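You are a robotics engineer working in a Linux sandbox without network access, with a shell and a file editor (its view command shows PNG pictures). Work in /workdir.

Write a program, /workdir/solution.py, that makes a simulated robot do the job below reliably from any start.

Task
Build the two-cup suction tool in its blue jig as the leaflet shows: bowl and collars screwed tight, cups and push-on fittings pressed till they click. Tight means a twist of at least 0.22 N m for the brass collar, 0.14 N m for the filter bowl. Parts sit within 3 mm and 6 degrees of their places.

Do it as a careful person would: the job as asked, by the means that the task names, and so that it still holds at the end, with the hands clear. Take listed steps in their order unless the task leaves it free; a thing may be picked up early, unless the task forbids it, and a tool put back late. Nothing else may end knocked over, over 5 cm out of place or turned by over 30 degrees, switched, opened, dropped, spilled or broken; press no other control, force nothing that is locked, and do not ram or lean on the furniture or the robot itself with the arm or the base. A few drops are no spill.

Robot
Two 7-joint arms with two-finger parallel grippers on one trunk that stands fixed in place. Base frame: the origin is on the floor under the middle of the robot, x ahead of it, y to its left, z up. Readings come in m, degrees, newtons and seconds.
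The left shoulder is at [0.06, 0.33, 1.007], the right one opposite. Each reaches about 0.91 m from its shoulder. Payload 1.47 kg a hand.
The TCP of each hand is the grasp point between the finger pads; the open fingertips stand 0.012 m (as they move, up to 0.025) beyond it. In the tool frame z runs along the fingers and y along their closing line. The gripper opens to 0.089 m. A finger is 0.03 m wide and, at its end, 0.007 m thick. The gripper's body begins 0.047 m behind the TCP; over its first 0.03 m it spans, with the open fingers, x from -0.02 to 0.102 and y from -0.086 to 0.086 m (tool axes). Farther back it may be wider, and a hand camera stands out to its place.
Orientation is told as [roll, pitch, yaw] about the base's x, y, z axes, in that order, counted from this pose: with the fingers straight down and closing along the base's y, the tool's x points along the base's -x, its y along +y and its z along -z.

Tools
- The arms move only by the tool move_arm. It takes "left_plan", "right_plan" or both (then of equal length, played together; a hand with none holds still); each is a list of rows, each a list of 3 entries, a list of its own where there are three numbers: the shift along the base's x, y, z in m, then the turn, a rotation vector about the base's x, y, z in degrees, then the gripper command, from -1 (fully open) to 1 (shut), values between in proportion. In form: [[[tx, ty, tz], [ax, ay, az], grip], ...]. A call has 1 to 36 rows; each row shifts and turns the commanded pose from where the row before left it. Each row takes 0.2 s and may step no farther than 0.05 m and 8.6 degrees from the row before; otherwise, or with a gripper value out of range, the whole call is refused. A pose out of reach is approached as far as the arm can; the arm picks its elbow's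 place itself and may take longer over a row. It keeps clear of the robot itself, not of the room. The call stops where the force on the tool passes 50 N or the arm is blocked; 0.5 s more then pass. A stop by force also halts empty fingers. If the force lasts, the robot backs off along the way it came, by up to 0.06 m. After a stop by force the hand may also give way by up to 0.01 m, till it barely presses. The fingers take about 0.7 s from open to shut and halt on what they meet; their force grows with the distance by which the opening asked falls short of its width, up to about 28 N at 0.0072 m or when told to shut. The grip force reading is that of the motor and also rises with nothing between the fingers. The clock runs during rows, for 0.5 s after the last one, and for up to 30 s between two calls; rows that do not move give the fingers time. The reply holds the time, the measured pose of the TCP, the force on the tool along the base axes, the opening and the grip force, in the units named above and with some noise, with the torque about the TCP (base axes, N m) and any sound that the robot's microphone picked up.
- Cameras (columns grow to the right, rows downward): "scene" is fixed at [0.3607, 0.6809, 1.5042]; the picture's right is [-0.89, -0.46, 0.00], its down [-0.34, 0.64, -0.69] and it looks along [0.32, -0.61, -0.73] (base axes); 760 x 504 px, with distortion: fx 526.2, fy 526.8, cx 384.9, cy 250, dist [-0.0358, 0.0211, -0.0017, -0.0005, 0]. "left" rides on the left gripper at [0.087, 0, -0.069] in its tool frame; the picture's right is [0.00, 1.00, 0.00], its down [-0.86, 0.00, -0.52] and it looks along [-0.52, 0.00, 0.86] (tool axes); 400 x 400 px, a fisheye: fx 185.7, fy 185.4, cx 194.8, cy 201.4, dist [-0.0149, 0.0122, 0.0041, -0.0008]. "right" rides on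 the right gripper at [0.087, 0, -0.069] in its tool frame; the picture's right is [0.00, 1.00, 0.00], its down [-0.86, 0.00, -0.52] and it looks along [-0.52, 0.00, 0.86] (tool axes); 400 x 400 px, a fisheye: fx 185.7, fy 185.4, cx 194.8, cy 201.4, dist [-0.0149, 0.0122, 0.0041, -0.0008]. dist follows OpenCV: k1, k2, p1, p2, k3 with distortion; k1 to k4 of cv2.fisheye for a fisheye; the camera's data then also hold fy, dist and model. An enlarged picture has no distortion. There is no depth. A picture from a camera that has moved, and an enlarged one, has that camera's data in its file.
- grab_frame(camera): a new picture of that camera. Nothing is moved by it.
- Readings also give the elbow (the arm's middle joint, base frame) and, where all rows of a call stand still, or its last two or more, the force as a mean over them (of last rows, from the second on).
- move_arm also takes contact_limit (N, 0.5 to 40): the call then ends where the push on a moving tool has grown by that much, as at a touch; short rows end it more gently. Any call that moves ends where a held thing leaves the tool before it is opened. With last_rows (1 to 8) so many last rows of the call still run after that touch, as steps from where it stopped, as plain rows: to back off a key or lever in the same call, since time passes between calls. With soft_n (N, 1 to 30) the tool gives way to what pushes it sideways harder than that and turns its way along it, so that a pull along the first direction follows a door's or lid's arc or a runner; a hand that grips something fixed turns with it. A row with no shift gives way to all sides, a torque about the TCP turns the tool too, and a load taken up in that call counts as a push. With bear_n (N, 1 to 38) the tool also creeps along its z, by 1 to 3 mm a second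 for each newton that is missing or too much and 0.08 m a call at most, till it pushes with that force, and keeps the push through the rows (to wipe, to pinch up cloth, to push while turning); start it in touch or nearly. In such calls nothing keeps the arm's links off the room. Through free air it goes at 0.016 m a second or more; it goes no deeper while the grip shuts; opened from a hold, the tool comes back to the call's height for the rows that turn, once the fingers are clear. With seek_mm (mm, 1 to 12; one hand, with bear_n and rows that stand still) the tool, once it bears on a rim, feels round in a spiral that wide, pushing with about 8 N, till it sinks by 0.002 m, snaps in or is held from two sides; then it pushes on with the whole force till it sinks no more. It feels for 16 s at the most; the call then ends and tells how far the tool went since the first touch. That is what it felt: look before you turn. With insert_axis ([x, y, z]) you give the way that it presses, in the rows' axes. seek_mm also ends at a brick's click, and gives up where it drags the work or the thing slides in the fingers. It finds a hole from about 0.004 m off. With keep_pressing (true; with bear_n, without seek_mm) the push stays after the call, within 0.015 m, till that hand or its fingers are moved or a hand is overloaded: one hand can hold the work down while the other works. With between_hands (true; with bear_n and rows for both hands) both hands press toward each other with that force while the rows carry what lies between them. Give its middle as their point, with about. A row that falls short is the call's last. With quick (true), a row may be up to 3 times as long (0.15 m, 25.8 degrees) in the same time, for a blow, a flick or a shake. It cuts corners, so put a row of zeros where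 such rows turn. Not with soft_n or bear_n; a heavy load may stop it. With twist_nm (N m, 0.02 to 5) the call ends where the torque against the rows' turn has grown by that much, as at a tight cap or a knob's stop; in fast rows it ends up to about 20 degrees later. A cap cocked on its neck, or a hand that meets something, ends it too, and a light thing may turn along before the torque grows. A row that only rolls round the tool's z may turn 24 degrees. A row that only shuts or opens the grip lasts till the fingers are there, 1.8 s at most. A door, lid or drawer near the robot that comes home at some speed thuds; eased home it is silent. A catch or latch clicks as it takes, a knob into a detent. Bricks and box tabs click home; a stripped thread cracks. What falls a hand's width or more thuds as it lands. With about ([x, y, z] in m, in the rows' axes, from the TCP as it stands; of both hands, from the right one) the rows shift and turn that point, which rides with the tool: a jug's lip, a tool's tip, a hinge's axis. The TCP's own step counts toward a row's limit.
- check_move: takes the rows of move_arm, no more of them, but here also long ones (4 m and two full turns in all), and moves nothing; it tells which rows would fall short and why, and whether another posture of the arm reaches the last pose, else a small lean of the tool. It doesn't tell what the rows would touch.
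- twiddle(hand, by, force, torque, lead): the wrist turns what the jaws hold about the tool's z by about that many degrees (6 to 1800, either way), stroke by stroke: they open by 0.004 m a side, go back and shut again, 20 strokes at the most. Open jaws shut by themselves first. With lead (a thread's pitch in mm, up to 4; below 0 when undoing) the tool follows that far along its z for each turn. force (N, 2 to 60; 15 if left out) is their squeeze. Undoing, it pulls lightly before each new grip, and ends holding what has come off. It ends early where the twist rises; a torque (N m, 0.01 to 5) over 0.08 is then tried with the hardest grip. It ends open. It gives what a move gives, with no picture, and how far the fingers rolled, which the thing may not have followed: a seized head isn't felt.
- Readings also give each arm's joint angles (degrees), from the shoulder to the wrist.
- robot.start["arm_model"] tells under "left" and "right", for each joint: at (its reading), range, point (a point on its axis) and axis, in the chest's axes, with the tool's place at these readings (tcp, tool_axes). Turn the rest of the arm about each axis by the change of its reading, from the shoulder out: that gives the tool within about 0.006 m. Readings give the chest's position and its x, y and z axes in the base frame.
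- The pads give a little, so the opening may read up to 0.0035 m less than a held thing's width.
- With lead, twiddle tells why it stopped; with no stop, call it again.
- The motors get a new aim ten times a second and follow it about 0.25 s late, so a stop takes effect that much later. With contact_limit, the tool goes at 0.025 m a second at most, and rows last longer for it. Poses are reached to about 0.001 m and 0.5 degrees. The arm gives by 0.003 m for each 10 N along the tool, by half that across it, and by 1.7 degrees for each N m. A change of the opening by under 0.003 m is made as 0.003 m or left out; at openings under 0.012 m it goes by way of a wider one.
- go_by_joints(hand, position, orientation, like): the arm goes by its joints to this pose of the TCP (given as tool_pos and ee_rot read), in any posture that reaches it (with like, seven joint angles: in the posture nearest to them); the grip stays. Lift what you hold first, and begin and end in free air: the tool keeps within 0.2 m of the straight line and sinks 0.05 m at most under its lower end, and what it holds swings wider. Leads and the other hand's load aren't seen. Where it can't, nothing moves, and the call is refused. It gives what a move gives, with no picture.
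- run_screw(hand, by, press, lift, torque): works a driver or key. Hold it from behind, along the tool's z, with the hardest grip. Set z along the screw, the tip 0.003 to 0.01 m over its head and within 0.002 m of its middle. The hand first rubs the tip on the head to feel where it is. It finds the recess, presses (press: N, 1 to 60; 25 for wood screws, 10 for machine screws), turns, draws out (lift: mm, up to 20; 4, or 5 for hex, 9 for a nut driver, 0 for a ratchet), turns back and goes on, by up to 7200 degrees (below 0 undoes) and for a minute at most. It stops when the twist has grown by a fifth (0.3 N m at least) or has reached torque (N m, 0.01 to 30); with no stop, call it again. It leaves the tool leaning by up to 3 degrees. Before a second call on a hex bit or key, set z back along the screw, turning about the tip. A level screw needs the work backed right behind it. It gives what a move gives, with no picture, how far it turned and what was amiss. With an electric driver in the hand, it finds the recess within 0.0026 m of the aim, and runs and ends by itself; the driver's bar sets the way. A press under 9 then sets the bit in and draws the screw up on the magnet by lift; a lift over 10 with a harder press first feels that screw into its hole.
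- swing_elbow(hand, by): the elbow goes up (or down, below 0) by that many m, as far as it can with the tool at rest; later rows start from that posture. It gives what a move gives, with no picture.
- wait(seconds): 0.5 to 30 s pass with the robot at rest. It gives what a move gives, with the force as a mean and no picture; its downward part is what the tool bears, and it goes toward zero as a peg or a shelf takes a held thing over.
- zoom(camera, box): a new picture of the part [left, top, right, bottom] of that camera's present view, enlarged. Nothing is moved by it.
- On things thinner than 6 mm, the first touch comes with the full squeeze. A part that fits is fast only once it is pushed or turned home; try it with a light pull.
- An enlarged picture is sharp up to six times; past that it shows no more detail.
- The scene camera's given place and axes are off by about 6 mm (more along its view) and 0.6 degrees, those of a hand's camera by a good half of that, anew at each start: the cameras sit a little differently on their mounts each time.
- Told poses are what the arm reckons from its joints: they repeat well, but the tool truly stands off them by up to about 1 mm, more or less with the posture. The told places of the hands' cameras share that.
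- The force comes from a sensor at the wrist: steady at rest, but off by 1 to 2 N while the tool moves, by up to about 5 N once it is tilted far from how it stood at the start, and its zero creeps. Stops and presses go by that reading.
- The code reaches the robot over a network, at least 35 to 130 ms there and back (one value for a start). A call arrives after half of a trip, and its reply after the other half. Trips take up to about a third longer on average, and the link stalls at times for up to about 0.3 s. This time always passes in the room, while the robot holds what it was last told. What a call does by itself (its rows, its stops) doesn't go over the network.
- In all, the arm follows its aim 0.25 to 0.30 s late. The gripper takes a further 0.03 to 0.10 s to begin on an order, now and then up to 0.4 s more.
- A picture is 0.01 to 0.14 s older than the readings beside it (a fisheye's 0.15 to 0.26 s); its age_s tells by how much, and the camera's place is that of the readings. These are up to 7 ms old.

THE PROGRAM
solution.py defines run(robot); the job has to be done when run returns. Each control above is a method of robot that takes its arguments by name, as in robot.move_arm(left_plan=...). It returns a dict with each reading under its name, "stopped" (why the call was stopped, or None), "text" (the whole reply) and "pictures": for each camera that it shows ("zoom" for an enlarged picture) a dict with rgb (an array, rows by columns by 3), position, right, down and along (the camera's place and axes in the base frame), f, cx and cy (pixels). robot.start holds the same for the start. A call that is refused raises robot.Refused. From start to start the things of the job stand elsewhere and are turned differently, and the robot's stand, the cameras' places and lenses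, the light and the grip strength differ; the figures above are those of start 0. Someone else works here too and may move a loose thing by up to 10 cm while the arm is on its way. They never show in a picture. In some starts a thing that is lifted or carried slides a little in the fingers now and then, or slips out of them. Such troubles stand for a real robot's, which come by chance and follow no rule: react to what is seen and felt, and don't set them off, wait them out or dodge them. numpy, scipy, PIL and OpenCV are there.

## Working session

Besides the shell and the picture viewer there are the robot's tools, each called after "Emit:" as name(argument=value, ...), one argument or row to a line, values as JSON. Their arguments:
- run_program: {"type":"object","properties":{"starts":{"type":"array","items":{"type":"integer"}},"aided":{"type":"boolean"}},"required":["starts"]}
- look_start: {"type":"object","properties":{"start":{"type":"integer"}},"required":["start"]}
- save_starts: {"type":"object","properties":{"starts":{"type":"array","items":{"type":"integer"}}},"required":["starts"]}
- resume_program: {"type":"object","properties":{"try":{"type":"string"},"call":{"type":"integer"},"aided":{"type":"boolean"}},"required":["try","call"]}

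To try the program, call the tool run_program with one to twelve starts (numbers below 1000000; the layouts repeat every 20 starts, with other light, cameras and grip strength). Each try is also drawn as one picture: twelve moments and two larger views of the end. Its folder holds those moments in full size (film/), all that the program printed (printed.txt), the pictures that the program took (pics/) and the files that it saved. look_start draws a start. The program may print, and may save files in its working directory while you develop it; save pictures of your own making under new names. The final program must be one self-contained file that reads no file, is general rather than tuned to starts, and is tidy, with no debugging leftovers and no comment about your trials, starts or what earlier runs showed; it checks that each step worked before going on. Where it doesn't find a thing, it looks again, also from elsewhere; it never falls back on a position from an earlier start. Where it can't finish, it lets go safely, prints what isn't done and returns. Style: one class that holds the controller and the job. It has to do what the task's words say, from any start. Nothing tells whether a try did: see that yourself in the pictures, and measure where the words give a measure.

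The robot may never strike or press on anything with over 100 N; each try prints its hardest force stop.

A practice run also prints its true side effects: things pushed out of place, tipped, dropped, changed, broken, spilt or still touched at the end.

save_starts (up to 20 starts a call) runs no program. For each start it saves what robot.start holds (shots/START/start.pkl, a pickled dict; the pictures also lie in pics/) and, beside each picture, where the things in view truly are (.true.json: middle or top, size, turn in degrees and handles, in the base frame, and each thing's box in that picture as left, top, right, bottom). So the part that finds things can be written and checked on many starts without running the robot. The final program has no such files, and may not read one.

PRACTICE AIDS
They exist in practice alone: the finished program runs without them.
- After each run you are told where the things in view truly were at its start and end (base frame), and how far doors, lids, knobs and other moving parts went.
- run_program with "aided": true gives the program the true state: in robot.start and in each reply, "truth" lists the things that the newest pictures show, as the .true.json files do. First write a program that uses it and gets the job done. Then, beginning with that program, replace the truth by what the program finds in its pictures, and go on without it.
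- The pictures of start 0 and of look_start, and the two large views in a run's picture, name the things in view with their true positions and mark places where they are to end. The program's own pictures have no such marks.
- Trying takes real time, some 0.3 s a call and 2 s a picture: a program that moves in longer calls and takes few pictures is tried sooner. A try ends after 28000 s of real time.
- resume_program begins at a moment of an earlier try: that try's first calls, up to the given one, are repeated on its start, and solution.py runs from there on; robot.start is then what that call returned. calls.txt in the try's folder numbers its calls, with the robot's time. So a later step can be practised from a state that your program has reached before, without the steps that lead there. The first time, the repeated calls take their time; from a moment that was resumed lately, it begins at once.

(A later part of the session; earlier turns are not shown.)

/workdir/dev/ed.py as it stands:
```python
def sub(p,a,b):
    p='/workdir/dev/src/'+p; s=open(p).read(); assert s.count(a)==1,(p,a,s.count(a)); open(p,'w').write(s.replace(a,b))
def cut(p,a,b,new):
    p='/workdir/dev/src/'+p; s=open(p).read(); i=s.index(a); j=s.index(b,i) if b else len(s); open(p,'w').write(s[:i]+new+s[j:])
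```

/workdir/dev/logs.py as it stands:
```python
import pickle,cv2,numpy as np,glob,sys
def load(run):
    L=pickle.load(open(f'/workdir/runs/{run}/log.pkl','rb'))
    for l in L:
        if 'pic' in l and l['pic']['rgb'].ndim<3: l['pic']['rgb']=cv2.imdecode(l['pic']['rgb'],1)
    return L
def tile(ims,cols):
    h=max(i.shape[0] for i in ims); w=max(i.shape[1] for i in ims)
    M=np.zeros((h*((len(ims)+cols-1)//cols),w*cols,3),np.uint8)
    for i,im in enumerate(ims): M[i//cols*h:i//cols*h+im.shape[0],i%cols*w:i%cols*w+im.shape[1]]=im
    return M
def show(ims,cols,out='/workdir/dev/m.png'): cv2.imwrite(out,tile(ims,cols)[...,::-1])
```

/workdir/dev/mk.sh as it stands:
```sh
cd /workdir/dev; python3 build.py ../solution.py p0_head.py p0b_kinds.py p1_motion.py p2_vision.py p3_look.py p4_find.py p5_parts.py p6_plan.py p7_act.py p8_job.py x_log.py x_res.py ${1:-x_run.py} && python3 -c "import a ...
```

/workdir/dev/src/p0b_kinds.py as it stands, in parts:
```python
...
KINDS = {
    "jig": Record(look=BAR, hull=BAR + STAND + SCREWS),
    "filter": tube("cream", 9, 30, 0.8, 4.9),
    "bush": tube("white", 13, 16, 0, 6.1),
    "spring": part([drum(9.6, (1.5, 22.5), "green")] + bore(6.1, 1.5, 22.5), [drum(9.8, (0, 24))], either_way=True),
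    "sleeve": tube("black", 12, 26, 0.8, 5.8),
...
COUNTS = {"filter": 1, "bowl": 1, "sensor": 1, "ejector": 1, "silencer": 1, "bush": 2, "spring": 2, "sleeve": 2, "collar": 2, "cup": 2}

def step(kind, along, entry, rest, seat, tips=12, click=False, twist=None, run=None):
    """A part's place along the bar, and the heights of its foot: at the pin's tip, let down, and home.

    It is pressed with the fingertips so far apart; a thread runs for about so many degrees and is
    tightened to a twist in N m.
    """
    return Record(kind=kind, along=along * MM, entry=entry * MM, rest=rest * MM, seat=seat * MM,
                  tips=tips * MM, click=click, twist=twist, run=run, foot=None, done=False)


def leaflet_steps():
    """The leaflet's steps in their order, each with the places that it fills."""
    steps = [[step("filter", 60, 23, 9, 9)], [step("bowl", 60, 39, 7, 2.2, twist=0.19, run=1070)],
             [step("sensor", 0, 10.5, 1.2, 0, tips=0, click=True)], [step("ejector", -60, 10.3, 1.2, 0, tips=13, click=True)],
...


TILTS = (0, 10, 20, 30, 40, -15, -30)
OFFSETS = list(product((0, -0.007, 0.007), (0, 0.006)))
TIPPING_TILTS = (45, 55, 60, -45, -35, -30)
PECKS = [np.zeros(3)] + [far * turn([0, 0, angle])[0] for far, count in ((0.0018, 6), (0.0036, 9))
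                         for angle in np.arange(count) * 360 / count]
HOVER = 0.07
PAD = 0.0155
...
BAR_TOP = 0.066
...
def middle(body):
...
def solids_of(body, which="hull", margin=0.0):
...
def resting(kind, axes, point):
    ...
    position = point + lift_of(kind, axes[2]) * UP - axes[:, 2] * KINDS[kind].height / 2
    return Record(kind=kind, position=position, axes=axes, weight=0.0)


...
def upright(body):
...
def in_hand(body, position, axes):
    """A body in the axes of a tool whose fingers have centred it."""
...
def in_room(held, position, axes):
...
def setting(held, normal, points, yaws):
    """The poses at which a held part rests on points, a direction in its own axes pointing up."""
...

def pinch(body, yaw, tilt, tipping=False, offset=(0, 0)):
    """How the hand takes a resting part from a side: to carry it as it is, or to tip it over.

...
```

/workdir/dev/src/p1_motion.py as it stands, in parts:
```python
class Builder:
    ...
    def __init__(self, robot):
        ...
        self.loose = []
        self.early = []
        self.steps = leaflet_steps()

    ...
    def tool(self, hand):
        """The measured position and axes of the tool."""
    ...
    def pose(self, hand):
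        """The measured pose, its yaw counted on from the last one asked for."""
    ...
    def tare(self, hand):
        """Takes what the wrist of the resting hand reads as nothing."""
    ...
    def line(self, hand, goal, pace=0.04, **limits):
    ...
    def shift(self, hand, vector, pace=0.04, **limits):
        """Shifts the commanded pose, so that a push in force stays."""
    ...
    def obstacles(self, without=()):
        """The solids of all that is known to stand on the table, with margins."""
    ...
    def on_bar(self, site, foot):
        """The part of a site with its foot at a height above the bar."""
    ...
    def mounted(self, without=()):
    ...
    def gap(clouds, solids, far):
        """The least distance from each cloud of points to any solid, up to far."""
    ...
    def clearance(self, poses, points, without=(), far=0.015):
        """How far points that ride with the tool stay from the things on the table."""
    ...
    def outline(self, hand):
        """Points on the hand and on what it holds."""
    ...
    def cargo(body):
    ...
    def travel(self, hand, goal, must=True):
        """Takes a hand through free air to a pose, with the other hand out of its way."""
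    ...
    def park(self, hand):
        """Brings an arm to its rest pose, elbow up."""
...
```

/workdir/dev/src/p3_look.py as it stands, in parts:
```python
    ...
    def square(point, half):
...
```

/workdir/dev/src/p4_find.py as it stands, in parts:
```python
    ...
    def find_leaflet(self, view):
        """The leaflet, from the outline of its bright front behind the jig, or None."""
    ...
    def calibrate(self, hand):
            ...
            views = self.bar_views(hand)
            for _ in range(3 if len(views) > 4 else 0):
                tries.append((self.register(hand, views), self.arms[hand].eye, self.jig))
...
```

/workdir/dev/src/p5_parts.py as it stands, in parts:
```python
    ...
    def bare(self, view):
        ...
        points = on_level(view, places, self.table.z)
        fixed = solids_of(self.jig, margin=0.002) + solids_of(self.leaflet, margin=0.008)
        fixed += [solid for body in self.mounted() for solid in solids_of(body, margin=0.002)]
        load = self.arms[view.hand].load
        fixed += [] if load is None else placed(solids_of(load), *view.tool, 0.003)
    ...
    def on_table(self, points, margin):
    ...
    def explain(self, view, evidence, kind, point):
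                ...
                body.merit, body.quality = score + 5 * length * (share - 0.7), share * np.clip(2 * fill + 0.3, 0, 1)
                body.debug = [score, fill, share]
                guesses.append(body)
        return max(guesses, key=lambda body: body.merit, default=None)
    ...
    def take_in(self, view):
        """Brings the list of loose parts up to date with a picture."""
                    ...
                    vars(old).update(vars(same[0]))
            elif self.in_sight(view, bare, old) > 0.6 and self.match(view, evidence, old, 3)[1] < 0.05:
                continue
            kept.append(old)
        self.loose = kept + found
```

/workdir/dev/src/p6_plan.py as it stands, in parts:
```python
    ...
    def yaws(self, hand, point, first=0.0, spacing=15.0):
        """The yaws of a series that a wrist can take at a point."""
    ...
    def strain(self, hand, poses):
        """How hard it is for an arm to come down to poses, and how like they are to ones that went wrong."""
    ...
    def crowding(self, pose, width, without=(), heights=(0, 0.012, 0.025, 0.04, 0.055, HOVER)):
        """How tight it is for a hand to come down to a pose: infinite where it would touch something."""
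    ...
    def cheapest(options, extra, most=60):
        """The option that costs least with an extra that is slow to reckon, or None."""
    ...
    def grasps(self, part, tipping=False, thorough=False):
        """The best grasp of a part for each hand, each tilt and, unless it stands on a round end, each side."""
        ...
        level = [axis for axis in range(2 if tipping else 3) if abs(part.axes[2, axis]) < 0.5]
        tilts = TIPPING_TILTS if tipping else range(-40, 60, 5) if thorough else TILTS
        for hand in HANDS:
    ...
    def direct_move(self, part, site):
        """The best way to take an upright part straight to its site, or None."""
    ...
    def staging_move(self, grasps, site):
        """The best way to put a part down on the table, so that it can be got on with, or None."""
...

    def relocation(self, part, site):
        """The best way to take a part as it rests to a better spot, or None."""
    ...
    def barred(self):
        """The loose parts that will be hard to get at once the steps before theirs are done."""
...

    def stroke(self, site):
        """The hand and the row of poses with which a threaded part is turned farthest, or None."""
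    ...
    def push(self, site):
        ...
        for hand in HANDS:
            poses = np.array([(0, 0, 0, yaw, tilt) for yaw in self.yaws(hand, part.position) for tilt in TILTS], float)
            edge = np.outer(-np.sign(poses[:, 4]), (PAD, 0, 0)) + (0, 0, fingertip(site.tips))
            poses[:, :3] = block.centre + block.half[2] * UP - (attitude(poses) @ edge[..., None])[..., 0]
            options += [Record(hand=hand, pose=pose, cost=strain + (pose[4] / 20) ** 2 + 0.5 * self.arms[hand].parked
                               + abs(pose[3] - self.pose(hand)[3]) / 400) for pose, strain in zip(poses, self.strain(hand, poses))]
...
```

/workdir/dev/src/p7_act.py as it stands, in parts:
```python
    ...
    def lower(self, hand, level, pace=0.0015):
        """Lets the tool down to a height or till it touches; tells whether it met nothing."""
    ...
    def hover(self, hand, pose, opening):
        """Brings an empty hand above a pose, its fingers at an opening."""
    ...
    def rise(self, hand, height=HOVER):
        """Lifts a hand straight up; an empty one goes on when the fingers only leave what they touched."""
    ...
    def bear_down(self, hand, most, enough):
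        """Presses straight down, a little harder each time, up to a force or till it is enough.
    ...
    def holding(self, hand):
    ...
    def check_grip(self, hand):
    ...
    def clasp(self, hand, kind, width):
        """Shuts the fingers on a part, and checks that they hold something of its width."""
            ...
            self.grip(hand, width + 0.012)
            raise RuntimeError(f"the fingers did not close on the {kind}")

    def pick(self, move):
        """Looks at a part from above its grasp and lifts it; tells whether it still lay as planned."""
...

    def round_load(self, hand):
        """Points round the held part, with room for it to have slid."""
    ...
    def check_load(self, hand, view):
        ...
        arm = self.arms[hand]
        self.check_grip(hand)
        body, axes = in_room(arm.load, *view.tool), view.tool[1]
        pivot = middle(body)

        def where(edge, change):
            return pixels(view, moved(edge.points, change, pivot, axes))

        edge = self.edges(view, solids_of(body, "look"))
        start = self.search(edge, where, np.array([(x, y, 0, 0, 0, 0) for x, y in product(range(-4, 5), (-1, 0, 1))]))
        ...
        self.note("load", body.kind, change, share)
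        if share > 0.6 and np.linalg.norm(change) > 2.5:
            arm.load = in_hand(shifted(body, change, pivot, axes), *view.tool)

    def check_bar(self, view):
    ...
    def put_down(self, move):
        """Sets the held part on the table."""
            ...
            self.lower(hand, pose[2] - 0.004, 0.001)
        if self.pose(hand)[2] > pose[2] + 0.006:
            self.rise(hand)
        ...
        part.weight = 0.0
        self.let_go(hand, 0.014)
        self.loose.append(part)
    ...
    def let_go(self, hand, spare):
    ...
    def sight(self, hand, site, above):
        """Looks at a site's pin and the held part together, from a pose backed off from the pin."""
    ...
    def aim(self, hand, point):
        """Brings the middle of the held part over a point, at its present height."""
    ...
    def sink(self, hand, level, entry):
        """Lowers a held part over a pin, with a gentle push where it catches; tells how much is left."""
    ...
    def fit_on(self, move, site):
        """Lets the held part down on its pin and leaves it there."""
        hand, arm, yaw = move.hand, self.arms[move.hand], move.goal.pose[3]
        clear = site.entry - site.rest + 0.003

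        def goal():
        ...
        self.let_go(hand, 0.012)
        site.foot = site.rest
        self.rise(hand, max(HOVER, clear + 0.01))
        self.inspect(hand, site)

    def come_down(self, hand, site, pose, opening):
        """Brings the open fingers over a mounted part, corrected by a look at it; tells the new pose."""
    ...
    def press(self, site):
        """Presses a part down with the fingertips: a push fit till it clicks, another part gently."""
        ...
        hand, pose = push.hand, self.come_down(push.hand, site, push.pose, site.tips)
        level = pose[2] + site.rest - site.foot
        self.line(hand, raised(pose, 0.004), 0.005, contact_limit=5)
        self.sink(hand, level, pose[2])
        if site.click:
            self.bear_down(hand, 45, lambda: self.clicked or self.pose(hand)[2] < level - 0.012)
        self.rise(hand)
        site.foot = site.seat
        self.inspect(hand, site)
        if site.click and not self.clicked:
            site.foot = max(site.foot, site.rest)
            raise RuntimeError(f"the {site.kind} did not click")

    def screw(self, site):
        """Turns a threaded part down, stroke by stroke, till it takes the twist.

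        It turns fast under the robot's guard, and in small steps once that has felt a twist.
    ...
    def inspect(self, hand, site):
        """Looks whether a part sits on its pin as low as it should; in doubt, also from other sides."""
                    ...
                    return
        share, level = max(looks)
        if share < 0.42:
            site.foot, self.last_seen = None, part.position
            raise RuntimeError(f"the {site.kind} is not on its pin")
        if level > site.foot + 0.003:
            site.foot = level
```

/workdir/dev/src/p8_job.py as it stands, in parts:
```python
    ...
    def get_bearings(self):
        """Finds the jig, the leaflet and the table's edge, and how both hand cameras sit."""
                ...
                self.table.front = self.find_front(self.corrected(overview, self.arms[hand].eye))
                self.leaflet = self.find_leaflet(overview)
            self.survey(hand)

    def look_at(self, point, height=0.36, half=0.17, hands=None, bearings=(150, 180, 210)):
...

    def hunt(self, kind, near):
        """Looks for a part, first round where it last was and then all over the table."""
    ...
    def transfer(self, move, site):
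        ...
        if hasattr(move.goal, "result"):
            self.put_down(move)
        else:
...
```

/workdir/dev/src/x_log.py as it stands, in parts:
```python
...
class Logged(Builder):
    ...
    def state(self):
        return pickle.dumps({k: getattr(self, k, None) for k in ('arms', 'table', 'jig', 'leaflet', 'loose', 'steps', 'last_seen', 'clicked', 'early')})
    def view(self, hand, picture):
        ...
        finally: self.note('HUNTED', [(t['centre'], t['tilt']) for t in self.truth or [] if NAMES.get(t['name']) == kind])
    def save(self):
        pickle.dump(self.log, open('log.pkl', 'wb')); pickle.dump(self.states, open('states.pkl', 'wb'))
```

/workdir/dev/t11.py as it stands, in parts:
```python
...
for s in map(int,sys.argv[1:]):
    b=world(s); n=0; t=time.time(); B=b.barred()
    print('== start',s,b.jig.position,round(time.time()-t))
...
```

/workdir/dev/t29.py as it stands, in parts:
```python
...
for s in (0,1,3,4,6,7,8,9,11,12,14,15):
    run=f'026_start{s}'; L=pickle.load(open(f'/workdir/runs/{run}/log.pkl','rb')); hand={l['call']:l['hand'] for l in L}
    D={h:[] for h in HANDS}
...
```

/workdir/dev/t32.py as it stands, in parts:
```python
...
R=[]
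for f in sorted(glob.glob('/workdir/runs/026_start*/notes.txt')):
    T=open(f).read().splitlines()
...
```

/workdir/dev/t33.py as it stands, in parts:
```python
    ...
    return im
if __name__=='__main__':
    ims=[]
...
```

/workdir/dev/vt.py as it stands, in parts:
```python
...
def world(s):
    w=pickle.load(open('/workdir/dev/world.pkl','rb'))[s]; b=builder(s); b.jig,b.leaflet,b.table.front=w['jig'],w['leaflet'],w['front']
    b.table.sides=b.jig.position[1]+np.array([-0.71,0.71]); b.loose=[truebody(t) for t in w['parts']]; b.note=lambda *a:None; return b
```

```bash
cd /workdir/dev; for s in 8 7; do awk '/advance cup/{f=1} f' ../runs/026_start$s/notes.txt | grep -E "bear|HEARD|STOP|sink|advance|TROUBLE" | cut -d' ' -f3- | cut -c1-90 | sed 's/  */ /g' | tr '\n' '|' | sed 's/bear//g' | cut -c1-2600; echo; echo; done
```

```text
advance cup 2|sink False 8.0 [-0.399 -0.3 0.599]| [-0.8 -0.2 -2.7] [ 1. -1.3 -0.1]| [-0.1 -0.1 -3.5] [-1.299 -0.6 0.399]|sink True -0.5 [ 0.6 -0.9 2. ]|advance cup 1|sink False 1.023 [-0.3 0.3 1. ]| [-0.6 0.1 0. ] [0.3 0.4 3.101]| [-0.4 -0.1 -0.1] [-0.5 0.7 5.101]| [-0.4 -0.1 -0.2] [ 0.4 -0.201 7.102]| [-0.4 -0.1 -0.3] [ 0. -0.201 9.303]| [-0.3 -0.2 -0.4] [-0.7 0.299 11.503]| [ 0.1 -0.2 -0.1] [-0. 0.4 3.501]| [ 0. -0.3 -0.1] [1.2 0.3 5.601]| [-0.1 -0.2 -0.2] [ 0.7 -0.201 7.802]| [-0.1 -0.3 -0.3] [ 0.1 -0.001 10.302]| [ 0. -0.2 -0.4] [-0.4 -0.501 12.303]| [-0.1 -0.2 -0.5] [ 0.2 -0.801 14.004]| [-0.2 -0.5 -0.6] [-0.599 0.499 16.303]| [ 0. 0. -1.3] [-1.599 0.599 18.805]| [ 0.1 0.2 -1.4] [-0.799 -0.101 19.206]| [-0.1 0.2 -1.4] [ 0.402 -0.201 21.307]| [-0.6 -0.3 -3.4] [ 0.202 0.198 21.808]| [-0.5 -0.3 -3.5] [ 0.901 -0.302 23.51 ]| [-0.3 -0.4 -3.8] [-2.899 0.598 26.21 ]| [-0.4 -0.2 -4.1] [ 0.002 0.198 27.712]| [-0.4 -0.2 -4.2] [-0.099 -0.903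 28.613]| [-0.1 -0.2 -4.6] [-0.899 -0.503 30.914]| [-0.2 -0.2 -4.7] [-0.099 -0.503 32.515]| [-0.2 -0.2 -5. ] [-1.799 -0.003 35.216]| [-0.2 -0.3 -5.1] [-0.199 -0.104 35.917]| [-0.3 -0.3 -5.2] [-1.698 -0.103 39.018]|STOP stopped in row 1 (left hand): the arm was blocked; the commanded pose is now the meas|STOP stopped in row 1 (left hand): the held thing left the tool; the commanded pose is now|TROUBLE the left hand was stopped as it rose: stopped in row 1 (left hand): the held thing|advance cup 1|sink True -1.077 [-0.3 -0.5 4.5]| [-0.3 0.2 0. ] [-0.3 -0.6 7.802]| [-0.2 -0.1 -0.1] [-0.2 -0.2 9.102]| [0. 0. 0.] [-1.1 0.3 11.903]| [0. 0. 0.] [-0.301 -0.799 13.404]| [-0.1 0.1 0. ] [ 0.399 -0.699 15.106]| [-0.5 -0.6 -0.1] [-0.4 0.901 17.602]| [-0.5 -0.5 -0.2] [-0.9 0.301 19.503]| [-0.6 -0.4 -0.2] [ 0.099 -0.599 21.105]| [-0.4 -0.3 -0.3] [-2.2 0.201 23.904]| [-0.5 -0.3 -0.4] [-1.9 0.001 25.905]| [-0.7 -0.2 -0.4] [-0.401 -0.999 27.708]| [-0.7 -0.2 -0.5] [-1.201 0.601 30.308]|HEARD ['heard: snap']| [-0.7 -0.1 -0.5] [-1.701 -0.299 32.309]|STOP stopped in row 3 (left hand): the held thing left the tool; the commanded pose is now|TROUBLE the left hand was stopped as it rose: stopped in row 3 (left hand): the held thing|advance cup 1|sink True -0.277 [-2.301 0.996 6.5 ]|advance cup 1|advance cup 2|sink True -0.601 [-0.2 -0.1 3.5]|advance cup 0|sink False 2.323 [ 0.1 -0.302 0.699]| [-0.4 -0.1 -0.1] [ 0.798 -0.301 2.701]| [ 0. 0.1 -0.1] [-0.405 -0.402 4.903]| [ 0. 0. -0.2] [0.093 0.197 7.004]| [-0.1 -0.2 -0.2] [0.889 0.094 9.005]| [ 0. -0.4 -0.3] [ 0.089 -0.21 11.504]| [0.3 0.1 0. ] [-0.001 -0.405 2.897]| [ 0.3 -0.1 0. ] [0.797 0.292 5.09


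advance cup 2|sink False 8.9 [-0.702 0.701 0.603]| [ 0.2 -0.2 0.2] [-1.2 0.6 3.2]| [-0.5 0.6 -4.4] [ 1.4 0.5 -0.3]|sink True 0.0 [-0.6 0.4 3.2]|advance cup 1|sink False 1.058 [0.007 0.112 0.295]| [-0.8 0.3 -0.3] [-0.198 0.31 2.802]| [-0.4 0.2 -0.4] [-0.496 0.31 4.999]| [-0.3 0.1 -0.4] [-0.995 1.01 7.097]| [-0.3 0.4 -0.5] [-1.293 0.308 9.194]| [-0.5 0.2 -0.5] [ 0.011 0.012 11.09 ]| [ 0.6 -0.1 -0.1] [-0.098 0.414 6.703]| [ 0.3 0.1 -0.3] [ 0.605 -0.186 4.398]| [0.4 0. 0. ] [-0.093 -0.086 9.596]| [0.4 0. 0. ] [ 0.211 0.414 11.591]| [ 0.1 -0.1 -0.1] [ 1.513 0.614 13.689]| [ 0.1 0.2 -0.2] [-0.185 0.012 16.385]| [ 0.1 0.3 -0.3] [ 0.219 0.51 18.58 ]| [ 0.2 0.3 -0.3] [-0.581 0.31 21.08 ]| [ 0.1 0.3 -0.1] [-0.477 0.81 23.075]| [ 0. 0.1 -0.2] [ 0.026 1.11 25.171]| [-0.1 0.2 -0.3] [ 0.029 0.71 27.568]| [-0.1 0.4 -0.5] [-1.069 0.808 30.065]|HEARD ['heard: snap']| [-0.5 0.4 -1.4] [-1.068 0.406 31.462]|STOP stopped in row 3 (left hand): the held thing left the tool; the commanded pose is now|advance cup 1|sink False 7.7 [-0.904 -0.701 -0.698]| [ 0.1 0. -0.2] [-0.3 -0.4 0.4]| [-0.6 -0.4 -3. ] [-0.1 -0. -0.1]| [-0.7 -0.4 -5. ] [2.202 0.8 0.199]|sink True -0.2 [0. 0.1 2. ]|advance cup 0|sink False 1.023 [-0.602 -0.192 1.197]| [-0.3 0. 0.2] [0.701 0.409 2.596]| [-0.1 0. 0.1] [-0.597 -0.191 5.195]| [-0.1 0. 0. ] [0.205 0.01 7.093]| [-0.1 -0.1 -0.1] [-0.293 -0.19 8.992]| [ 0. 0. -0.1] [-1.091 -0.589 11.191]| [0.1 0. 0.1] [-0.299 0.009 2.796]| [-0.1 -0.1 0.1] [0.705 0.31 4.893]| [-0.2 -0.2 0.1] [0.405 0.11 6.793]| [-0.1 -0.2 0. ] [-0.393 -0.09 9.092]| [ 0. 0. -0.1] [-0.991 -0.389 10.991]| [ 0. 0. -0.1] [-0.489 -0.288 12.789]| [-0.1 -0.1 -0.2] [ 0.517 0.116 14.785]| [-0.1 0. -0.3] [-0.083 -0.284 16.885]| [ 0. 0.1 -0.3] [-0.581 -0.583 19.084]| [-0.2 0.1 -0.8] [ 0.623 -0.28 20.581]| [-0.3 -0.1 -0.8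] [ 0.127 -0.177 21.777]|HEARD ['heard: snap']| [-0.3 -0.8 -1.8] [-0.073 -0.877 23.377]|STOP stopped in row 3 (right hand): the held thing left the tool; the commanded pose is no|TROUBLE the right hand was stopped as it rose: stopped in row 3 (right hand): the held thi|advance cup 0|sink False 0.123 [-0.201 -0.501 1.201]|
```

```bash
cd /workdir/dev; cat > t35.py <<'E'
from vt import *
import re,glob
W=pickle.load(open('world.pkl','rb'))
for f in sorted(glob.glob('/workdir/runs/026_start*')):
    s=int(f.split('start')[1]); L=pickle.load(open(f+'/log.pkl','rb')); T0=W[s]['parts']; out=[]
    N=open(f+'/notes.txt').read().splitlines()
    moves=[(int(n.split()[0]),n.split()[4]) for n in N if n.split()[2:3]==['move']]
    done=set()
    for i,l in enumerate(L):
        if l['tag'] not in ('pick','look_at'): continue
        for t in l['truth']:
            k=NAMES.get(t['name'])
            if not k or t['centre'][2]>0.77 or k in done: continue
            d=min(np.linalg.norm(np.subtract(t['centre'],u['centre'])) for u in T0 if u['name']==t['name'])
            held=any(m['tag'] in('put_down','sight') and any(a.load is not None and a.load.kind==k for a in pickle.loads(m['state'])['arms'].values()) for m in L[:i])
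            if d>0.01 and not held: done.add(k); out.append(f"{k} d={d:.3f} to {np.round(np.subtract(t['centre'],W[s]['jig'].position)[:2],2)} tilt {t['tilt']} call {l['call']} (move#{sum(c<=l['call'] for c,_ in moves)})")
    print(s,out,[n[:60] for n in N if 'did not close' in n])
E
OMP_NUM_THREADS=1 python3 t35.py
```

```text
0 ['filter d=0.099 to [0.12 0.34] tilt 90 call 83 (move#5)'] []
1 [] []
11 ['sensor d=0.268 to [-0.12 -0.06] tilt 90 call 221 (move#6)', 'spring d=0.098 to [-0.05  0.24] tilt 0 call 593 (move#32)'] []
12 ['filter d=0.016 to [-0.21  0.01] tilt 90 call 85 (move#2)'] []
14 [] []
15 ['sleeve d=0.067 to [0.08 0.09] tilt 0 call 85 (move#3)'] ['80 130 TROUBLE the fingers did not close on the sleeve']
3 [] []
4 [] ['436 686 TROUBLE the fingers did not close on the bush']
6 [] []
7 [] ['375 614 TROUBLE the fingers did not close on the silencer']
8 ['filter d=0.057 to [0.1  0.24] tilt 0 call 85 (move#2)'] ['80 125 TROUBLE the fingers did not close on the filter']
9 [] ['373 563 TROUBLE the fingers did not close on the silencer']
```

```bash
cd /workdir/dev; cat > t36.py <<'E'
from vt import *
def samples(seed,n):
    rng=np.random.default_rng(seed)
    while n:
        s=int(rng.integers(20)); b=world(s); part=b.loose[rng.integers(len(b.loose))]
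        for sites in b.steps:
            if sites[0].kind==part.kind: break
            b.loose=[p for p in b.loose if p.kind!=sites[0].kind]
            for x in sites: x.foot=x.seat
        a=rng.uniform(0,360); part.position=part.position+rng.uniform(0.05,0.1)*turn([0,0,a])[0]
        if b.gap(b.cargo(part)[None],b.obstacles([part]),0.01)[0]<0.003 or middle(part)[0]<b.table.front+0.03: continue
        n-=1; yield s,b,part,sites[0]
if __name__=='__main__':
    bad=[];n=0
    for s,b,part,site in samples(int(sys.argv[1]),150):
        n+=1
        if b.grasps(part) or b.grasps(part,thorough=True): continue
        print(s,part.kind,(middle(part)-b.jig.position)[:2],round(b.jig.position[0],2),flush=True); bad.append((s,b.loose,b.steps,[p is part for p in b.loose].index(True)))
    print(len(bad),n); pickle.dump(bad,open(f'hard{sys.argv[1]}.pkl','wb'))
E
(OMP_NUM_THREADS=1 python3 t36.py 1 > /tmp/a.txt 2>&1 &) ; time OMP_NUM_THREADS=1 python3 t36.py 2; sleep 15; cat /tmp/a.txt
```

```text
9 sensor [0.08 0.03] 0.68
0 silencer [ 0.06 -0.07] 0.68
8 bowl [0.14 0.07] 0.68
3 150
0 collar [ 0.07 -0.14] 0.68
15 sleeve [ 0.08 -0.05] 0.73
2 150
real	0m31.830s
user	0m31.191s
sys	0m0.122s
```

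```bash
cd /workdir/dev; cat > t37.py <<'E'
from vt import *
def cases():
    b=world(2); yield 2,b,[p for p in b.loose if p.kind=='bowl'][0]
    for k in (1,2):
        for s,loose,steps,i in pickle.load(open(f'hard{k}.pkl','rb')):
            b=world(s); b.loose,b.steps=loose,steps; yield s,b,loose[i]
if __name__=='__main__':
  for s,b,part in cases():
    block=solids_of(part)[0]; top=block.centre+(np.abs(block.axes[2])@block.half)*UP; R=[]
    for hand in HANDS:
        poses=np.array([(0,0,0,yaw,tilt) for yaw in b.yaws(hand,part.position) for tilt in range(-40,65,10)],float)
        edge=np.outer(-np.sign(poses[:,4]),(PAD,0,0))+(0,0,fingertip(0))
        poses[:,:3]=top-(attitude(poses)@edge[...,None])[...,0]
        for p,st in zip(poses,b.strain(hand,poses)):
            if np.isfinite(st):
                c=b.crowding(p,0,[part])
                if np.isfinite(c): R.append((st+c,hand[0],int(p[3]),int(p[4])))
    print(s,part.kind,'axis',part.axes[:,2].round(1),len(R),[(round(float(r[0]),1),)+r[1:] for r in sorted(R)[:6]])
    # extended grasps
    R=[]; known=KINDS[part.kind]; standing=known.round and abs(part.axes[2,2])>0.5
    level=[a for a in range(3) if abs(part.axes[2,a])<0.5]; t=time.time()
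    for hand in HANDS:
        O=[pinch(part,yaw,tilt,False,(sl,lf)) for a in (level[:1] if standing else level) for yaw in b.yaws(hand,part.position,heading(part.axes[:,a])+90,15 if standing else 180)
           for tilt in range(-60,80,5) for sl in (-0.014,-0.007,0,0.007,0.014) for lf in (0,0.006,0.012,0.018)]
        for g,st in zip(O,b.strain(hand,np.array([g.pose for g in O]))):
            if np.isfinite(st):
                c=b.crowding(g.pose,g.width+0.007,[part])
                if np.isfinite(c): R.append((st+c,hand[0],int(g.pose[3]),int(g.pose[4]),g.offset))
    print('    ',len(R),[(round(float(r[0]),1),)+r[1:] for r in sorted(R)[:4]],round(time.time()-t))
E
OMP_NUM_THREADS=1 python3 t37.py
```

```text
2 bowl axis [ 0.7 -0.8  0. ] 2 [(0.5, 'l', 135, 40), (1.5, 'l', 135, 50)]
     0 [] 1
0 collar axis [ 0. -0.  1.] 8 [(0.6, 'r', 255, 60), (0.7, 'r', 270, 50), (1.0, 'r', 270, 60), (1.1, 'r', 270, 40), (2.2, 'r', 270, 30), (2.2, 'r', 90, -30)]
     13 [(1.5, 'r', 272, 55, (-0.007, 0.018)), (1.5, 'r', 272, 50, (-0.007, 0.018)), (1.6, 'r', 272, 50, (-0.014, 0.018)), (1.7, 'r', 272, 55, (-0.014, 0.018))] 8
15 sleeve axis [ 0. -0.  1.] 0 []
     0 [] 6
9 sensor axis [0.5 0.9 0. ] 3 [(1.3, 'r', 240, 30), (2.5, 'l', 90, 40), (2.6, 'l', 270, -40)]
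     0 [] 1
0 silencer axis [-1.  -0.3  0. ] 0 []
     0 [] 1
8 bowl axis [ 0.8 -0.6  0. ] 13 [(0.2, 'l', 135, 40), (0.2, 'l', 165, 30), (0.2, 'l', 150, 30), (0.4, 'l', 180, 30), (0.4, 'l', 180, 40), (0.4, 'l', 120, 50)]
     9 [(0.1, 'l', 140, 30, (-0.014, 0.018)), (0.1, 'l', 140, 30, (-0.014, 0.012)), (0.1, 'l', 140, 30, (-0.007, 0.018)), (0.3, 'l', 140, 25, (-0.014, 0.012))] 1
```

```bash
cd /workdir/dev; cp -r src src_026; python3 - <<'E'
from ed import *
# kinds
sub('p0b_kinds.py','''def step(kind, along, entry, rest, seat, tips=12, click=False, twist=None, run=None):
    """A part's place along the bar, and the heights of its foot: at the pin's tip, let down, and home.

    It is pressed with the fingertips so far apart; a thread runs for about so many degrees and is
    tightened to a twist in N m.
    """
    return Record(kind=kind, along=along * MM, entry=entry * MM, rest=rest * MM, seat=seat * MM,
                  tips=tips * MM, click=click, twist=twist, run=run, foot=None, done=False)
''','''def step(kind, along, entry, rest, seat, bite=None, tips=12, click=False, twist=None, run=None):
    """A part's place along the bar, and the heights of its foot: at the pin's tip, let down, and home.

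    It is safe on its pin once it has sunk by the bite, and is pressed with the fingertips so far
    apart. A thread runs for about so many degrees and is tightened to a twist in N m.
    """
    return Record(kind=kind, along=along * MM, entry=entry * MM, rest=rest * MM, seat=seat * MM,
                  bite=(bite or min((entry - rest) / 2, 22)) * MM, tips=tips * MM, click=click,
                  twist=twist, run=run, foot=None, fast=False, done=False)
''')
sub('p0b_kinds.py','step("bowl", 60, 39, 7, 2.2, twist','step("bowl", 60, 39, 7, 2.2, bite=32, twist')
sub('p0b_kinds.py','OFFSETS = list','STEEP_TILTS = range(-40, 65, 5)\nOFFSETS = list')
sub('p0b_kinds.py','''    return Record(kind=kind, position=position, axes=axes, weight=0.0)
''','''    return Record(kind=kind, position=position, axes=axes)
''')
sub('p0b_kinds.py','''def pinch(body''','''def touching(point, tips, yaws, tilts):
    """The poses at which the fingertips, so far apart, bear from above on a point."""
    poses = np.array([(0, 0, 0, yaw, tilt) for yaw in yaws for tilt in tilts], float).reshape(-1, 5)
    edge = np.outer(-np.sign(poses[:, 4]), (PAD, 0, 0)) + (0, 0, fingertip(tips))
    poses[:, :3] = point - (attitude(poses) @ edge[..., None])[..., 0]
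    return poses


def pinch(body''')
sub('p1_motion.py','''        self.early = []
''','''        self.sought = set()
''')
sub('p4_find.py','range(3 if len(views) > 4','range(2 if len(views) > 4')
# parts
sub('p5_parts.py','''        fixed = solids_of(self.jig, margin=0.002) + solids_of(self.leaflet, margin=0.008)
        fixed += [solid for body in self.mounted() for solid in solids_of(body, margin=0.002)]
''','''        fixed = self.obstacles(self.loose)
''')
sub('p5_parts.py','''                body.debug = [score, fill, share]
''','')
sub('p5_parts.py','''[1] < 0.05:
                continue
''','''[1] < 0.05:
                self.last_seen = middle(old)
                continue
''')
# plan
sub('p6_plan.py','range(-40, 60, 5) if thorough','STEEP_TILTS if thorough')
cut('p6_plan.py','''    def relocation(''','''    def stroke(''','''    def dragging(self, part, site):
        """The best way to drag a part under the fingertips to where a hand can take it, or None."""
        block, points, options = solids_of(part)[0], self.cargo(part), []
        rolls = block.round and abs(part.axes[2, 2]) < 0.5
        tips = block.half[0] if rolls else site.tips
        top = block.centre + (np.abs(block.axes[2]) @ block.half) * (0.87 if rolls else 1) * UP
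        for hand in HANDS:
            yaws = self.yaws(hand, part.position, heading(part.axes[:, 2]), 180 if rolls else 15)
            poses = touching(top, tips, yaws, STEEP_TILTS)
            options += [Record(hand=hand, part=part, pose=pose, opening=tips, cost=strain + self.crowding(pose, tips, [part]))
                        for pose, strain in zip(poses, self.strain(hand, poses)) if np.isfinite(strain)]
        options = sorted((option for option in options if np.isfinite(option.cost)), key=lambda option: option.cost)[:6]
        moves, solids = [], self.obstacles([part])
        for far, angle in product((0.03, 0.055, 0.08, 0.11), range(0, 360, 20)):
            way = far * turn([0, 0, angle])[:, 0]
            steps = np.linspace(0, 1, 12)[:, None] * way
            room = self.gap(points + steps[:, None], solids, 0.004)
            if room.min() >= min(room[0], 0.002) and self.on_table(middle(part) + way, 0.05):
                moves += [Record(**{**vars(option), "cost": option.cost + 20 * far}, way=way, steps=steps) for option in options]

        def extra(move):
            poses = move.pose + np.pad(move.steps, ((0, 0), (0, 2)))
            cost = max(self.crowding(pose, tips, [part], (0,)) for pose in poses) + self.crowding(poses[-1], tips, [part])
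            cost += self.strain(move.hand, poses[-1:])[0]
            if np.isfinite(cost) and tuple(move.way) not in outlooks:
                moved_on = shifted(part, np.append(move.way / MM, (0, 0, 0)), part.position)
                loose, self.loose = self.loose, [other for other in self.loose if other is not part]
                outlooks[tuple(move.way)], self.loose = min([grasp.cost for grasp in self.grasps(moved_on)] + [30]), loose
            return cost + outlooks.get(tuple(move.way), np.inf)

        outlooks = {}
        return self.cheapest(moves, extra, 400)

    def relocation(self, part, site):
        """The best way to bring a part as it rests to a better spot, or None."""
        grasps = self.grasps(part)
        if min((grasp.cost for grasp in grasps), default=np.inf) > 6:
            grasps = self.grasps(part, thorough=True)
        return self.staging_move(grasps, site) or self.dragging(part, site)

    def next_move(self, part, site):
        """The next transfer that brings a part nearer to its site, or None."""
        best = self.direct_move(part, site) if upright(part) else self.staging_move(self.grasps(part, True), site)
        if best and best.cost < (6 if upright(part) else 11):
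            return best
        other = self.relocation(part, site)
        return other if other and (not best or other.cost < best.cost - 1) else best

    def look_ahead(self):
        """Marks the newly found parts that will be hard to get at once the steps before theirs are done."""
        loose, steps, self.steps = self.loose, self.steps, leaflet_steps()
        for sites in self.steps:
            for part in loose:
                if part.kind == sites[0].kind and not hasattr(part, "urgency"):
                    part.urgency = 3 * (min((grasp.cost for grasp in self.grasps(part)), default=np.inf) > 6)
            self.loose = [part for part in self.loose if part.kind != sites[0].kind]
            for site in sites:
                site.foot = site.seat
        self.loose, self.steps = loose, steps

''')
sub('p6_plan.py','''            poses = np.array([(0, 0, 0, yaw, tilt) for yaw in self.yaws(hand, part.position) for tilt in TILTS], float)
            edge = np.outer(-np.sign(poses[:, 4]), (PAD, 0, 0)) + (0, 0, fingertip(site.tips))
            poses[:, :3] = block.centre + block.half[2] * UP - (attitude(poses) @ edge[..., None])[..., 0]
''','''            poses = touching(block.centre + block.half[2] * UP, site.tips, self.yaws(hand, part.position), TILTS)
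''')
# act
cut('p7_act.py','''    def pick(self''','''    def round_load(''','''    def look_again(self, move):
        """Looks at a part from above; tells by how much it has turned, or None if it no longer lies as planned."""
        part, planned = move.part, copy(move.part)
        self.hover(move.hand, move.pose, move.opening)
        if not self.on_bench(part):
            return 0.0
        part.weight = 0.0
        self.take_in(self.zoom(move.hand, self.square(middle(part), 0.06)))
        if not any(part is other for other in self.loose) or part.kind != planned.kind:
            return None
        if np.abs(part.axes[2]) @ np.abs(planned.axes[2]) < 0.9 or upright(part) != upright(planned):
            return None
        if KINDS[part.kind].round and abs(part.axes[2, 2]) > 0.5:
            return 0.0
        axis = np.abs(planned.axes.T @ attitude(move.pose)[:, 1]).argmax()
        twist = wrap(2 * (heading(part.axes[:, axis]) - heading(planned.axes[:, axis]))) / 2
        return twist if abs(twist) < 15 else None

    def on_bench(self, part):
        """Whether a loose part rests on the table, not on the bar."""
        return middle(part)[2] < self.table.z + BAR_TOP

    def pick(self, move):
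        """Lifts a part; tells whether it still lay as planned."""
        hand, part, twist = move.hand, move.part, self.look_again(move)
        if twist is None:
            return False
        grasp = pinch(part, move.pose[3] + twist, move.pose[4], move.tipping, move.offset)
        flipped = not KINDS[part.kind].either_way and abs(grasp.normal[2] - move.normal[2]) > 0.5
        if flipped or not np.isfinite(self.crowding(grasp.pose, move.opening, [part])):
            return False
        others = [other for other in self.loose if other is not part]
        self.line(hand, raised(grasp.pose, 0.05))
        self.line(hand, grasp.pose, 0.005, contact_limit=6)
        if self.pose(hand)[2] > grasp.pose[2] + 0.003:
            self.rise(hand)
            raise RuntimeError(f"the fingers met something on their way down to the {part.kind}")
        self.loose = others
        self.clasp(hand, part.kind, grasp.width)
        self.arms[hand].load, self.arms[hand].move, move.normal = in_hand(part, *self.tool(hand)), move, grasp.normal
        self.rise(hand)
        return True

    def drag(self, move):
        """Bears lightly on a part and slides it over the table; tells whether it still lay as planned."""
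        hand, part, before = move.hand, move.part, middle(move.part)
        twist = self.look_again(move)
        pose = move.pose + np.append(middle(part) - before, (twist or 0, 0))
        if twist is None or not np.isfinite(self.crowding(pose, move.opening, [part])):
            return False
        self.line(hand, raised(pose, 0.03))
        self.tare(hand)
        self.line(hand, raised(pose, 0.004), 0.005, contact_limit=5)
        self.lower(hand, pose[2] - 0.005, 0.001)
        if abs(self.pose(hand)[2] - pose[2]) < 0.004:
            self.shift(hand, -0.004 * UP, 0.002)
            self.shift(hand, move.way, 0.004, contact_limit=12)
            part.position = part.position + (self.pose(hand) - pose)[:3] * (1, 1, 0)
        self.rise(hand)
        part.weight = 0.0
        self.look_at(middle(part) * (1, 1, 0) + self.table.z * UP)
        return np.linalg.norm(middle(part) - before) > 0.01

''')
sub('p7_act.py','''        if share > 0.6 and np.linalg.norm(change) > 2.5:
            arm.load = in_hand(shifted(body, change, pivot, axes), *view.tool)
''','''        trust = 1 if share > 0.55 and np.linalg.norm(change) > 2.5 else 0.4 * (share > 0.45)
        arm.load = in_hand(shifted(body, trust * change, pivot, axes), *view.tool)
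''')
cut('p7_act.py','''        if self.pose(hand)[2] > pose[2] + 0.006:''','''        self.let_go(hand, 0.014)''','''        self.check_grip(hand)
        short = self.pose(hand)[2] - pose[2]
        if short > 0.011:
            self.rise(hand)
            raise RuntimeError(f"something is in the way where the {arm.load.kind} is to be put down")
        part = in_room(arm.load, *self.tool(hand))
        part.position, part.weight, part.urgency = part.position - short * UP, 0.0, 0
''')
cut('p7_act.py','''        clear = site.entry - site.rest + 0.003
''','''    def come_down(''','''        depth = site.entry - site.rest
        clear, top = depth + 0.007, depth

        def goal():
            return setting(arm.load, move.normal, self.on_bar(site, site.rest).position, [yaw])[0]

        self.sight(hand, site, raised(goal(), clear))
        self.travel(hand, raised(goal(), clear))
        self.tare(hand)
        self.clicked = False
        for offset in PECKS:
            self.aim(hand, self.on_bar(site, 0).position + offset)
            left = self.sink(hand, goal()[2] + move.goal.drop, goal()[2] + depth)
            self.check_grip(hand)
            top = max(top, left + move.goal.drop)
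            if left < max(top - site.bite - move.goal.drop, 0.0017):
                break
            self.shift(hand, (goal()[2] + top + 0.003 - self.pose(hand)[2]) * UP, 0.005)
        else:
            raise RuntimeError(f"the {site.kind} does not go over its pin")
        self.let_go(hand, 0.012)
        site.foot, site.fast = site.rest, site.click and self.clicked
        self.rise(hand, max(HOVER, clear + 0.006))
        self.inspect(hand, site)

''')
cut('p7_act.py','''        if site.click:
            self.bear_down(hand, 45''','''    def screw(''','''        if site.click and not site.fast:
            self.bear_down(hand, 45, lambda: self.clicked or self.pose(hand)[2] < level - 0.012)
            site.fast = self.clicked
        self.rise(hand)
        if site.click and not site.fast:
            raise RuntimeError(f"the {site.kind} did not click")
        site.foot = site.seat
        self.inspect(hand, site)

''')
sub('p7_act.py','''        level = pose[2] + site.rest - site.foot
''','''        level, self.clicked = pose[2] + site.rest - site.foot, False
''')
sub('p7_act.py','''        site.foot = site.seat
        self.inspect(hand, site)

    def measure''','''        site.foot, site.fast = site.seat, True
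        self.inspect(hand, site)

    def measure''')
cut('p7_act.py','''        share, level = max(looks)
''',None,'''        share, level = max(looks)
        if share > 0.42:
            site.foot = level if level > site.foot + 0.003 else site.foot
        elif not site.fast and site.foot >= site.rest:
            site.foot, self.last_seen = None, part.position
            if site.entry - site.rest < 0.04:
                part.weight, part.urgency = 0.0, 1
                self.loose.append(part)
            raise RuntimeError(f"the {site.kind} does not sit well on its pin")
''')
# job
cut('p8_job.py','''    def hunt(''',None,'''    def missing(self):
        """The kinds of which fewer parts are known than there are."""
        known = [body.kind for body in self.loose + self.mounted()]
        return [kind for kind, count in COUNTS.items() if known.count(kind) < count]

    def hunt(self, kind):
        """Looks for a part, first round where one was last seen and then all over the table."""
        near, self.last_seen = self.last_seen, None
        looks = [] if near is None else [lambda: self.look_at(near * (1, 1, 0) + self.table.z * UP)]
        for offset, bearings in ((0, (150, 180, 210)), (-0.12, (60, 90, 270, 300)), (0.08, (30, 330))):
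            looks += [lambda hand=hand, how=(offset, bearings): self.survey(hand, *how) for hand in HANDS]
        for look in looks:
            look()
            if kind not in self.missing():
                return True
        self.sought.add(kind)
        return False

    def advance(self, sites):
        """Does the next thing that a step of the leaflet needs."""
        for site in sites:
            if site.foot is not None and not site.done:
                if site.twist:
                    self.screw(site)
                elif site.click or site.foot > site.seat:
                    self.press(site)
                site.done = site.foot == site.seat
                return
        for kind in COUNTS:
            if kind in self.missing() and kind not in self.sought:
                self.hunt(kind)
        self.look_ahead()
        for part in [part for part in self.loose if part.urgency]:
            site = next(sites[0] for sites in self.steps if sites[0].kind == part.kind)
            move = not site.done and self.relocation(part, site)
            part.urgency = part.urgency - 1 if move else 0
            if move:
                return self.transfer(move, site)
        pairs = self.choose(sites)
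        for part, site in pairs:
            move = self.next_move(part, site)
            if move:
                return self.transfer(move, site)
        if pairs:
            self.look_at(pairs[0][0].position * (1, 1, 0) + self.table.z * UP)
            raise RuntimeError(f"no hand can take the {sites[0].kind}")
        if not self.hunt(sites[0].kind):
            raise RuntimeError(f"no loose {sites[0].kind} is to be seen")

    def transfer(self, move, site):
        """Takes or drags a part to another spot on the table, or takes it to its site."""
        self.last_seen = middle(move.part)
        self.note("move", move.hand, move.part.kind, move.pose, move.way if hasattr(move, "way") else move.goal.pose, move.cost)
        if not (self.drag(move) if hasattr(move, "way") else self.pick(move)):
            self.shunned.append((move.hand, move.pose))
        elif hasattr(move, "way"):
            return
        elif hasattr(move.goal, "result"):
            self.put_down(move)
        else:
            self.fit_on(move, site)

    def free_hands(self, site):
        """Backs the hands off after a trouble, and puts down what they still hold."""
        for hand, arm in self.arms.items():
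            if arm.parked:
                continue
            if arm.load is not None and not self.holding(hand):
                arm.load, self.last_seen = None, self.tool(hand)[0]
            if arm.load is None and self.holding(hand):
                self.let_go(hand, 0.02)
            for _ in range(3):
                if self.clearance(self.pose(hand)[None], self.outline(hand))[0] < 0.012:
                    self.rise(hand, 0.05)
            if arm.load is not None:
                arm.move.held, arm.move.cost = arm.load, 0.0
                if self.staging_move([arm.move], site) is None:
                    raise RuntimeError(f"there is no place to put the {arm.load.kind} down")
                self.put_down(arm.move)

    def recover(self, sites):
        """Gets ready to try again in another way, with a new look at a part that is half mounted."""
        self.shunned += [self.errand] if self.errand else []
        self.free_hands(sites[0])
        for site in sites:
            if site.foot is not None and not site.done:
                self.inspect(self.errand[0], site)

    def carry_out(self, sites):
        """Works at a step of the leaflet till it is done, through troubles."""
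        troubles, troubled, self.shunned = 0, False, []
        for _ in range(45):
            try:
                if troubled:
                    self.recover(sites)
                troubled = False
                self.advance(sites)
            except (RuntimeError, self.robot.Refused) as trouble:
                self.note("TROUBLE", trouble)
                troubles, troubled = troubles + 1, True
                if troubles > 7:
                    raise
            if all(site.done for site in sites):
                return
        raise RuntimeError(f"the {sites[0].kind} keeps getting away")

    def withdraw(self):
        """Puts down what the hands may hold and brings them clear, as far as that can be done."""
        for action in [lambda: self.free_hands(self.steps[0][0])] * 2 + [lambda hand=hand: self.park(hand) for hand in HANDS]:
            try:
                action()
            except (RuntimeError, self.robot.Refused) as trouble:
                print(f"While withdrawing: {trouble}.")

    def build(self):
        """Does the whole job, and tells what is left undone."""
        try:
            if self.jig is None:
                self.get_bearings()
            for sites in self.steps:
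                if not all(site.done for site in sites):
                    self.carry_out(sites)
        except (RuntimeError, self.robot.Refused) as trouble:
            print(f"Giving up: {trouble}.")
        self.withdraw()
        undone = [site.kind for sites in self.steps for site in sites if not site.done]
        print(f"Not done: {', '.join(undone)}." if undone else "The suction tool is built.")
''')
sub('p8_job.py','''                self.leaflet = self.find_leaflet(overview)
            self.survey''','''                self.leaflet = self.find_leaflet(overview) or self.leaflet
            self.survey''')
sub('x_log.py',"'clicked', 'early')","'clicked', 'sought', 'errand', 'shunned')")
cut('x_log.py','''    def hunt(self''','''    def save(''','''    def hunt(self, kind):
        self.note('HUNT', kind, self.last_seen); r = None
        try: r = super().hunt(kind); return r
        finally: self.note('HUNTED', r, [(t['centre'], t['tilt']) for t in self.truth or [] if NAMES.get(t['name']) == kind])
''')
sub('t11.py'.replace('t11.py','../t11.py'),"B=b.barred()","b.look_ahead(); B=[p for p in b.loose if p.urgency]")
E
python3 - <<'E'
p='/workdir/dev/t38.py'
open(p,'w').write('''from t37 import *
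for s,b,part in cases():
    site=[x for ss in b.steps for x in ss if x.kind==part.kind][0]; t=time.time(); m=b.dragging(part,site)
    print(s,part.kind,m and (m.hand,m.pose,m.way,m.cost),round(time.time()-t))
''')
E
OMP_NUM_THREADS=1 python3 t38.py; sh mk.sh
```

```text
2 bowl ('left', array([  0.85,   0.29,   0.8 , 131.  ,  45.  ]), array([-0.01,  0.05,  0.  ]), np.float64(5.765280582187077)) 3
0 collar ('right', array([  0.75,  -0.07,   0.78, 255.  ,  60.  ]), array([ 0.03, -0.05,  0.  ]), np.float64(2.8376932858810155)) 7
15 sleeve None 0
9 sensor None 1
0 silencer None 0
8 bowl ('left', array([  0.82,   0.06,   0.8 , 140.  ,  35.  ]), array([-0.01,  0.03,  0.  ]), np.float64(1.9411737394497344)) 4
2001 ../solution.py
```

```bash
cd /workdir/dev; python3 - <<'E'
from ed import *
sub('p0b_kinds.py',' fast=False,','')
sub('p7_act.py','''        site.foot, site.fast = site.rest, site.click and self.clicked
''','''        site.foot = site.rest
''')
sub('p7_act.py','''        self.rise(hand, max(HOVER, clear + 0.006))
        self.inspect(hand, site)
''','''        self.rise(hand, max(HOVER, clear + 0.006))
        if not (site.click and self.clicked):
            self.inspect(hand, site)
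''')
sub('p7_act.py','''        level, self.clicked = pose[2] + site.rest - site.foot, False
''','''        level = pose[2] + site.rest - site.foot
''')
cut('p7_act.py','''        if site.click and not site.fast:
            self.bear_down(hand, 45''','''    def screw(''','''        if site.click:
            self.bear_down(hand, 45, lambda: self.clicked or self.pose(hand)[2] < level - 0.012)
        self.rise(hand)
        if site.click and not self.clicked:
            raise RuntimeError(f"the {site.kind} did not click")
        site.foot = site.seat
        if not site.click:
            self.inspect(hand, site)

''')
sub('p7_act.py','''        site.foot, site.fast = site.seat, True
        self.inspect(hand, site)
''','''        early, site.foot = site.foot > site.seat + 0.002, site.seat
        if early:
            self.inspect(hand, site)
''')
sub('p7_act.py','elif not site.fast and site.foot >= site.rest:','elif site.foot >= site.rest:')
sub('p8_job.py','''                    self.screw(site)
                elif site.click or''','''                    self.screw(site)
                elif site.click and self.clicked:
                    site.foot = site.seat
                elif site.click or''')
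sub('p8_job.py','''            site = next(sites[0] for sites in self.steps if sites[0].kind == part.kind)
            move = not site.done and self.relocation(part, site)
''','''            site = next((site for later in self.steps for site in later if site.kind == part.kind and not site.done), None)
            move = site and self.relocation(part, site)
''')
sub('x_log.py',"    def advance(self, sites):","    def screw(self, site):\n        super().screw(site); self.note('screwed', site.kind, [(t['centre'], t['tilt']) for t in self.truth or [] if NAMES.get(t['name']) == site.kind])\n    def advance(self, sites):")
E
sh mk.sh; python3 -m pyflakes ../solution.py 2>&1 | head; (OMP_NUM_THREADS=1 python3 t11.py 2 | cut -c1-250)
```

```text
2007 ../solution.py
python3.13: No module named pyflakes
== start 2 [0.78 0.14 0.81] 2Traceback (most recent call last):
  File "/workdir/dev/t11.py", line 8, in <module>
    print(s,'EARLY',part.kind,middle(part)[:2],fmt(m,t) if m else 'none')
                                               ~~~^^^^^
  File "/workdir/dev/t11.py", line 2, in fmt
    def fmt(m,t): return f' | {m.hand[0]} {m.pose[:2].round(2)} {m.pose[3]:.0f}/{m.pose[4]:.0f}{"*" if any(m.offset) else ""} > {m.goal.pose[:2].round(2)} {m.goal.pose[3]:.0f}/{m.goal.pose[4]:.0f} c{m.cost:.1f} {time.time()-t:.0f}s'
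                                                                                                           ^^^^^^^^
AttributeError: 'types.SimpleNamespace' object has no attribute 'offset'
```

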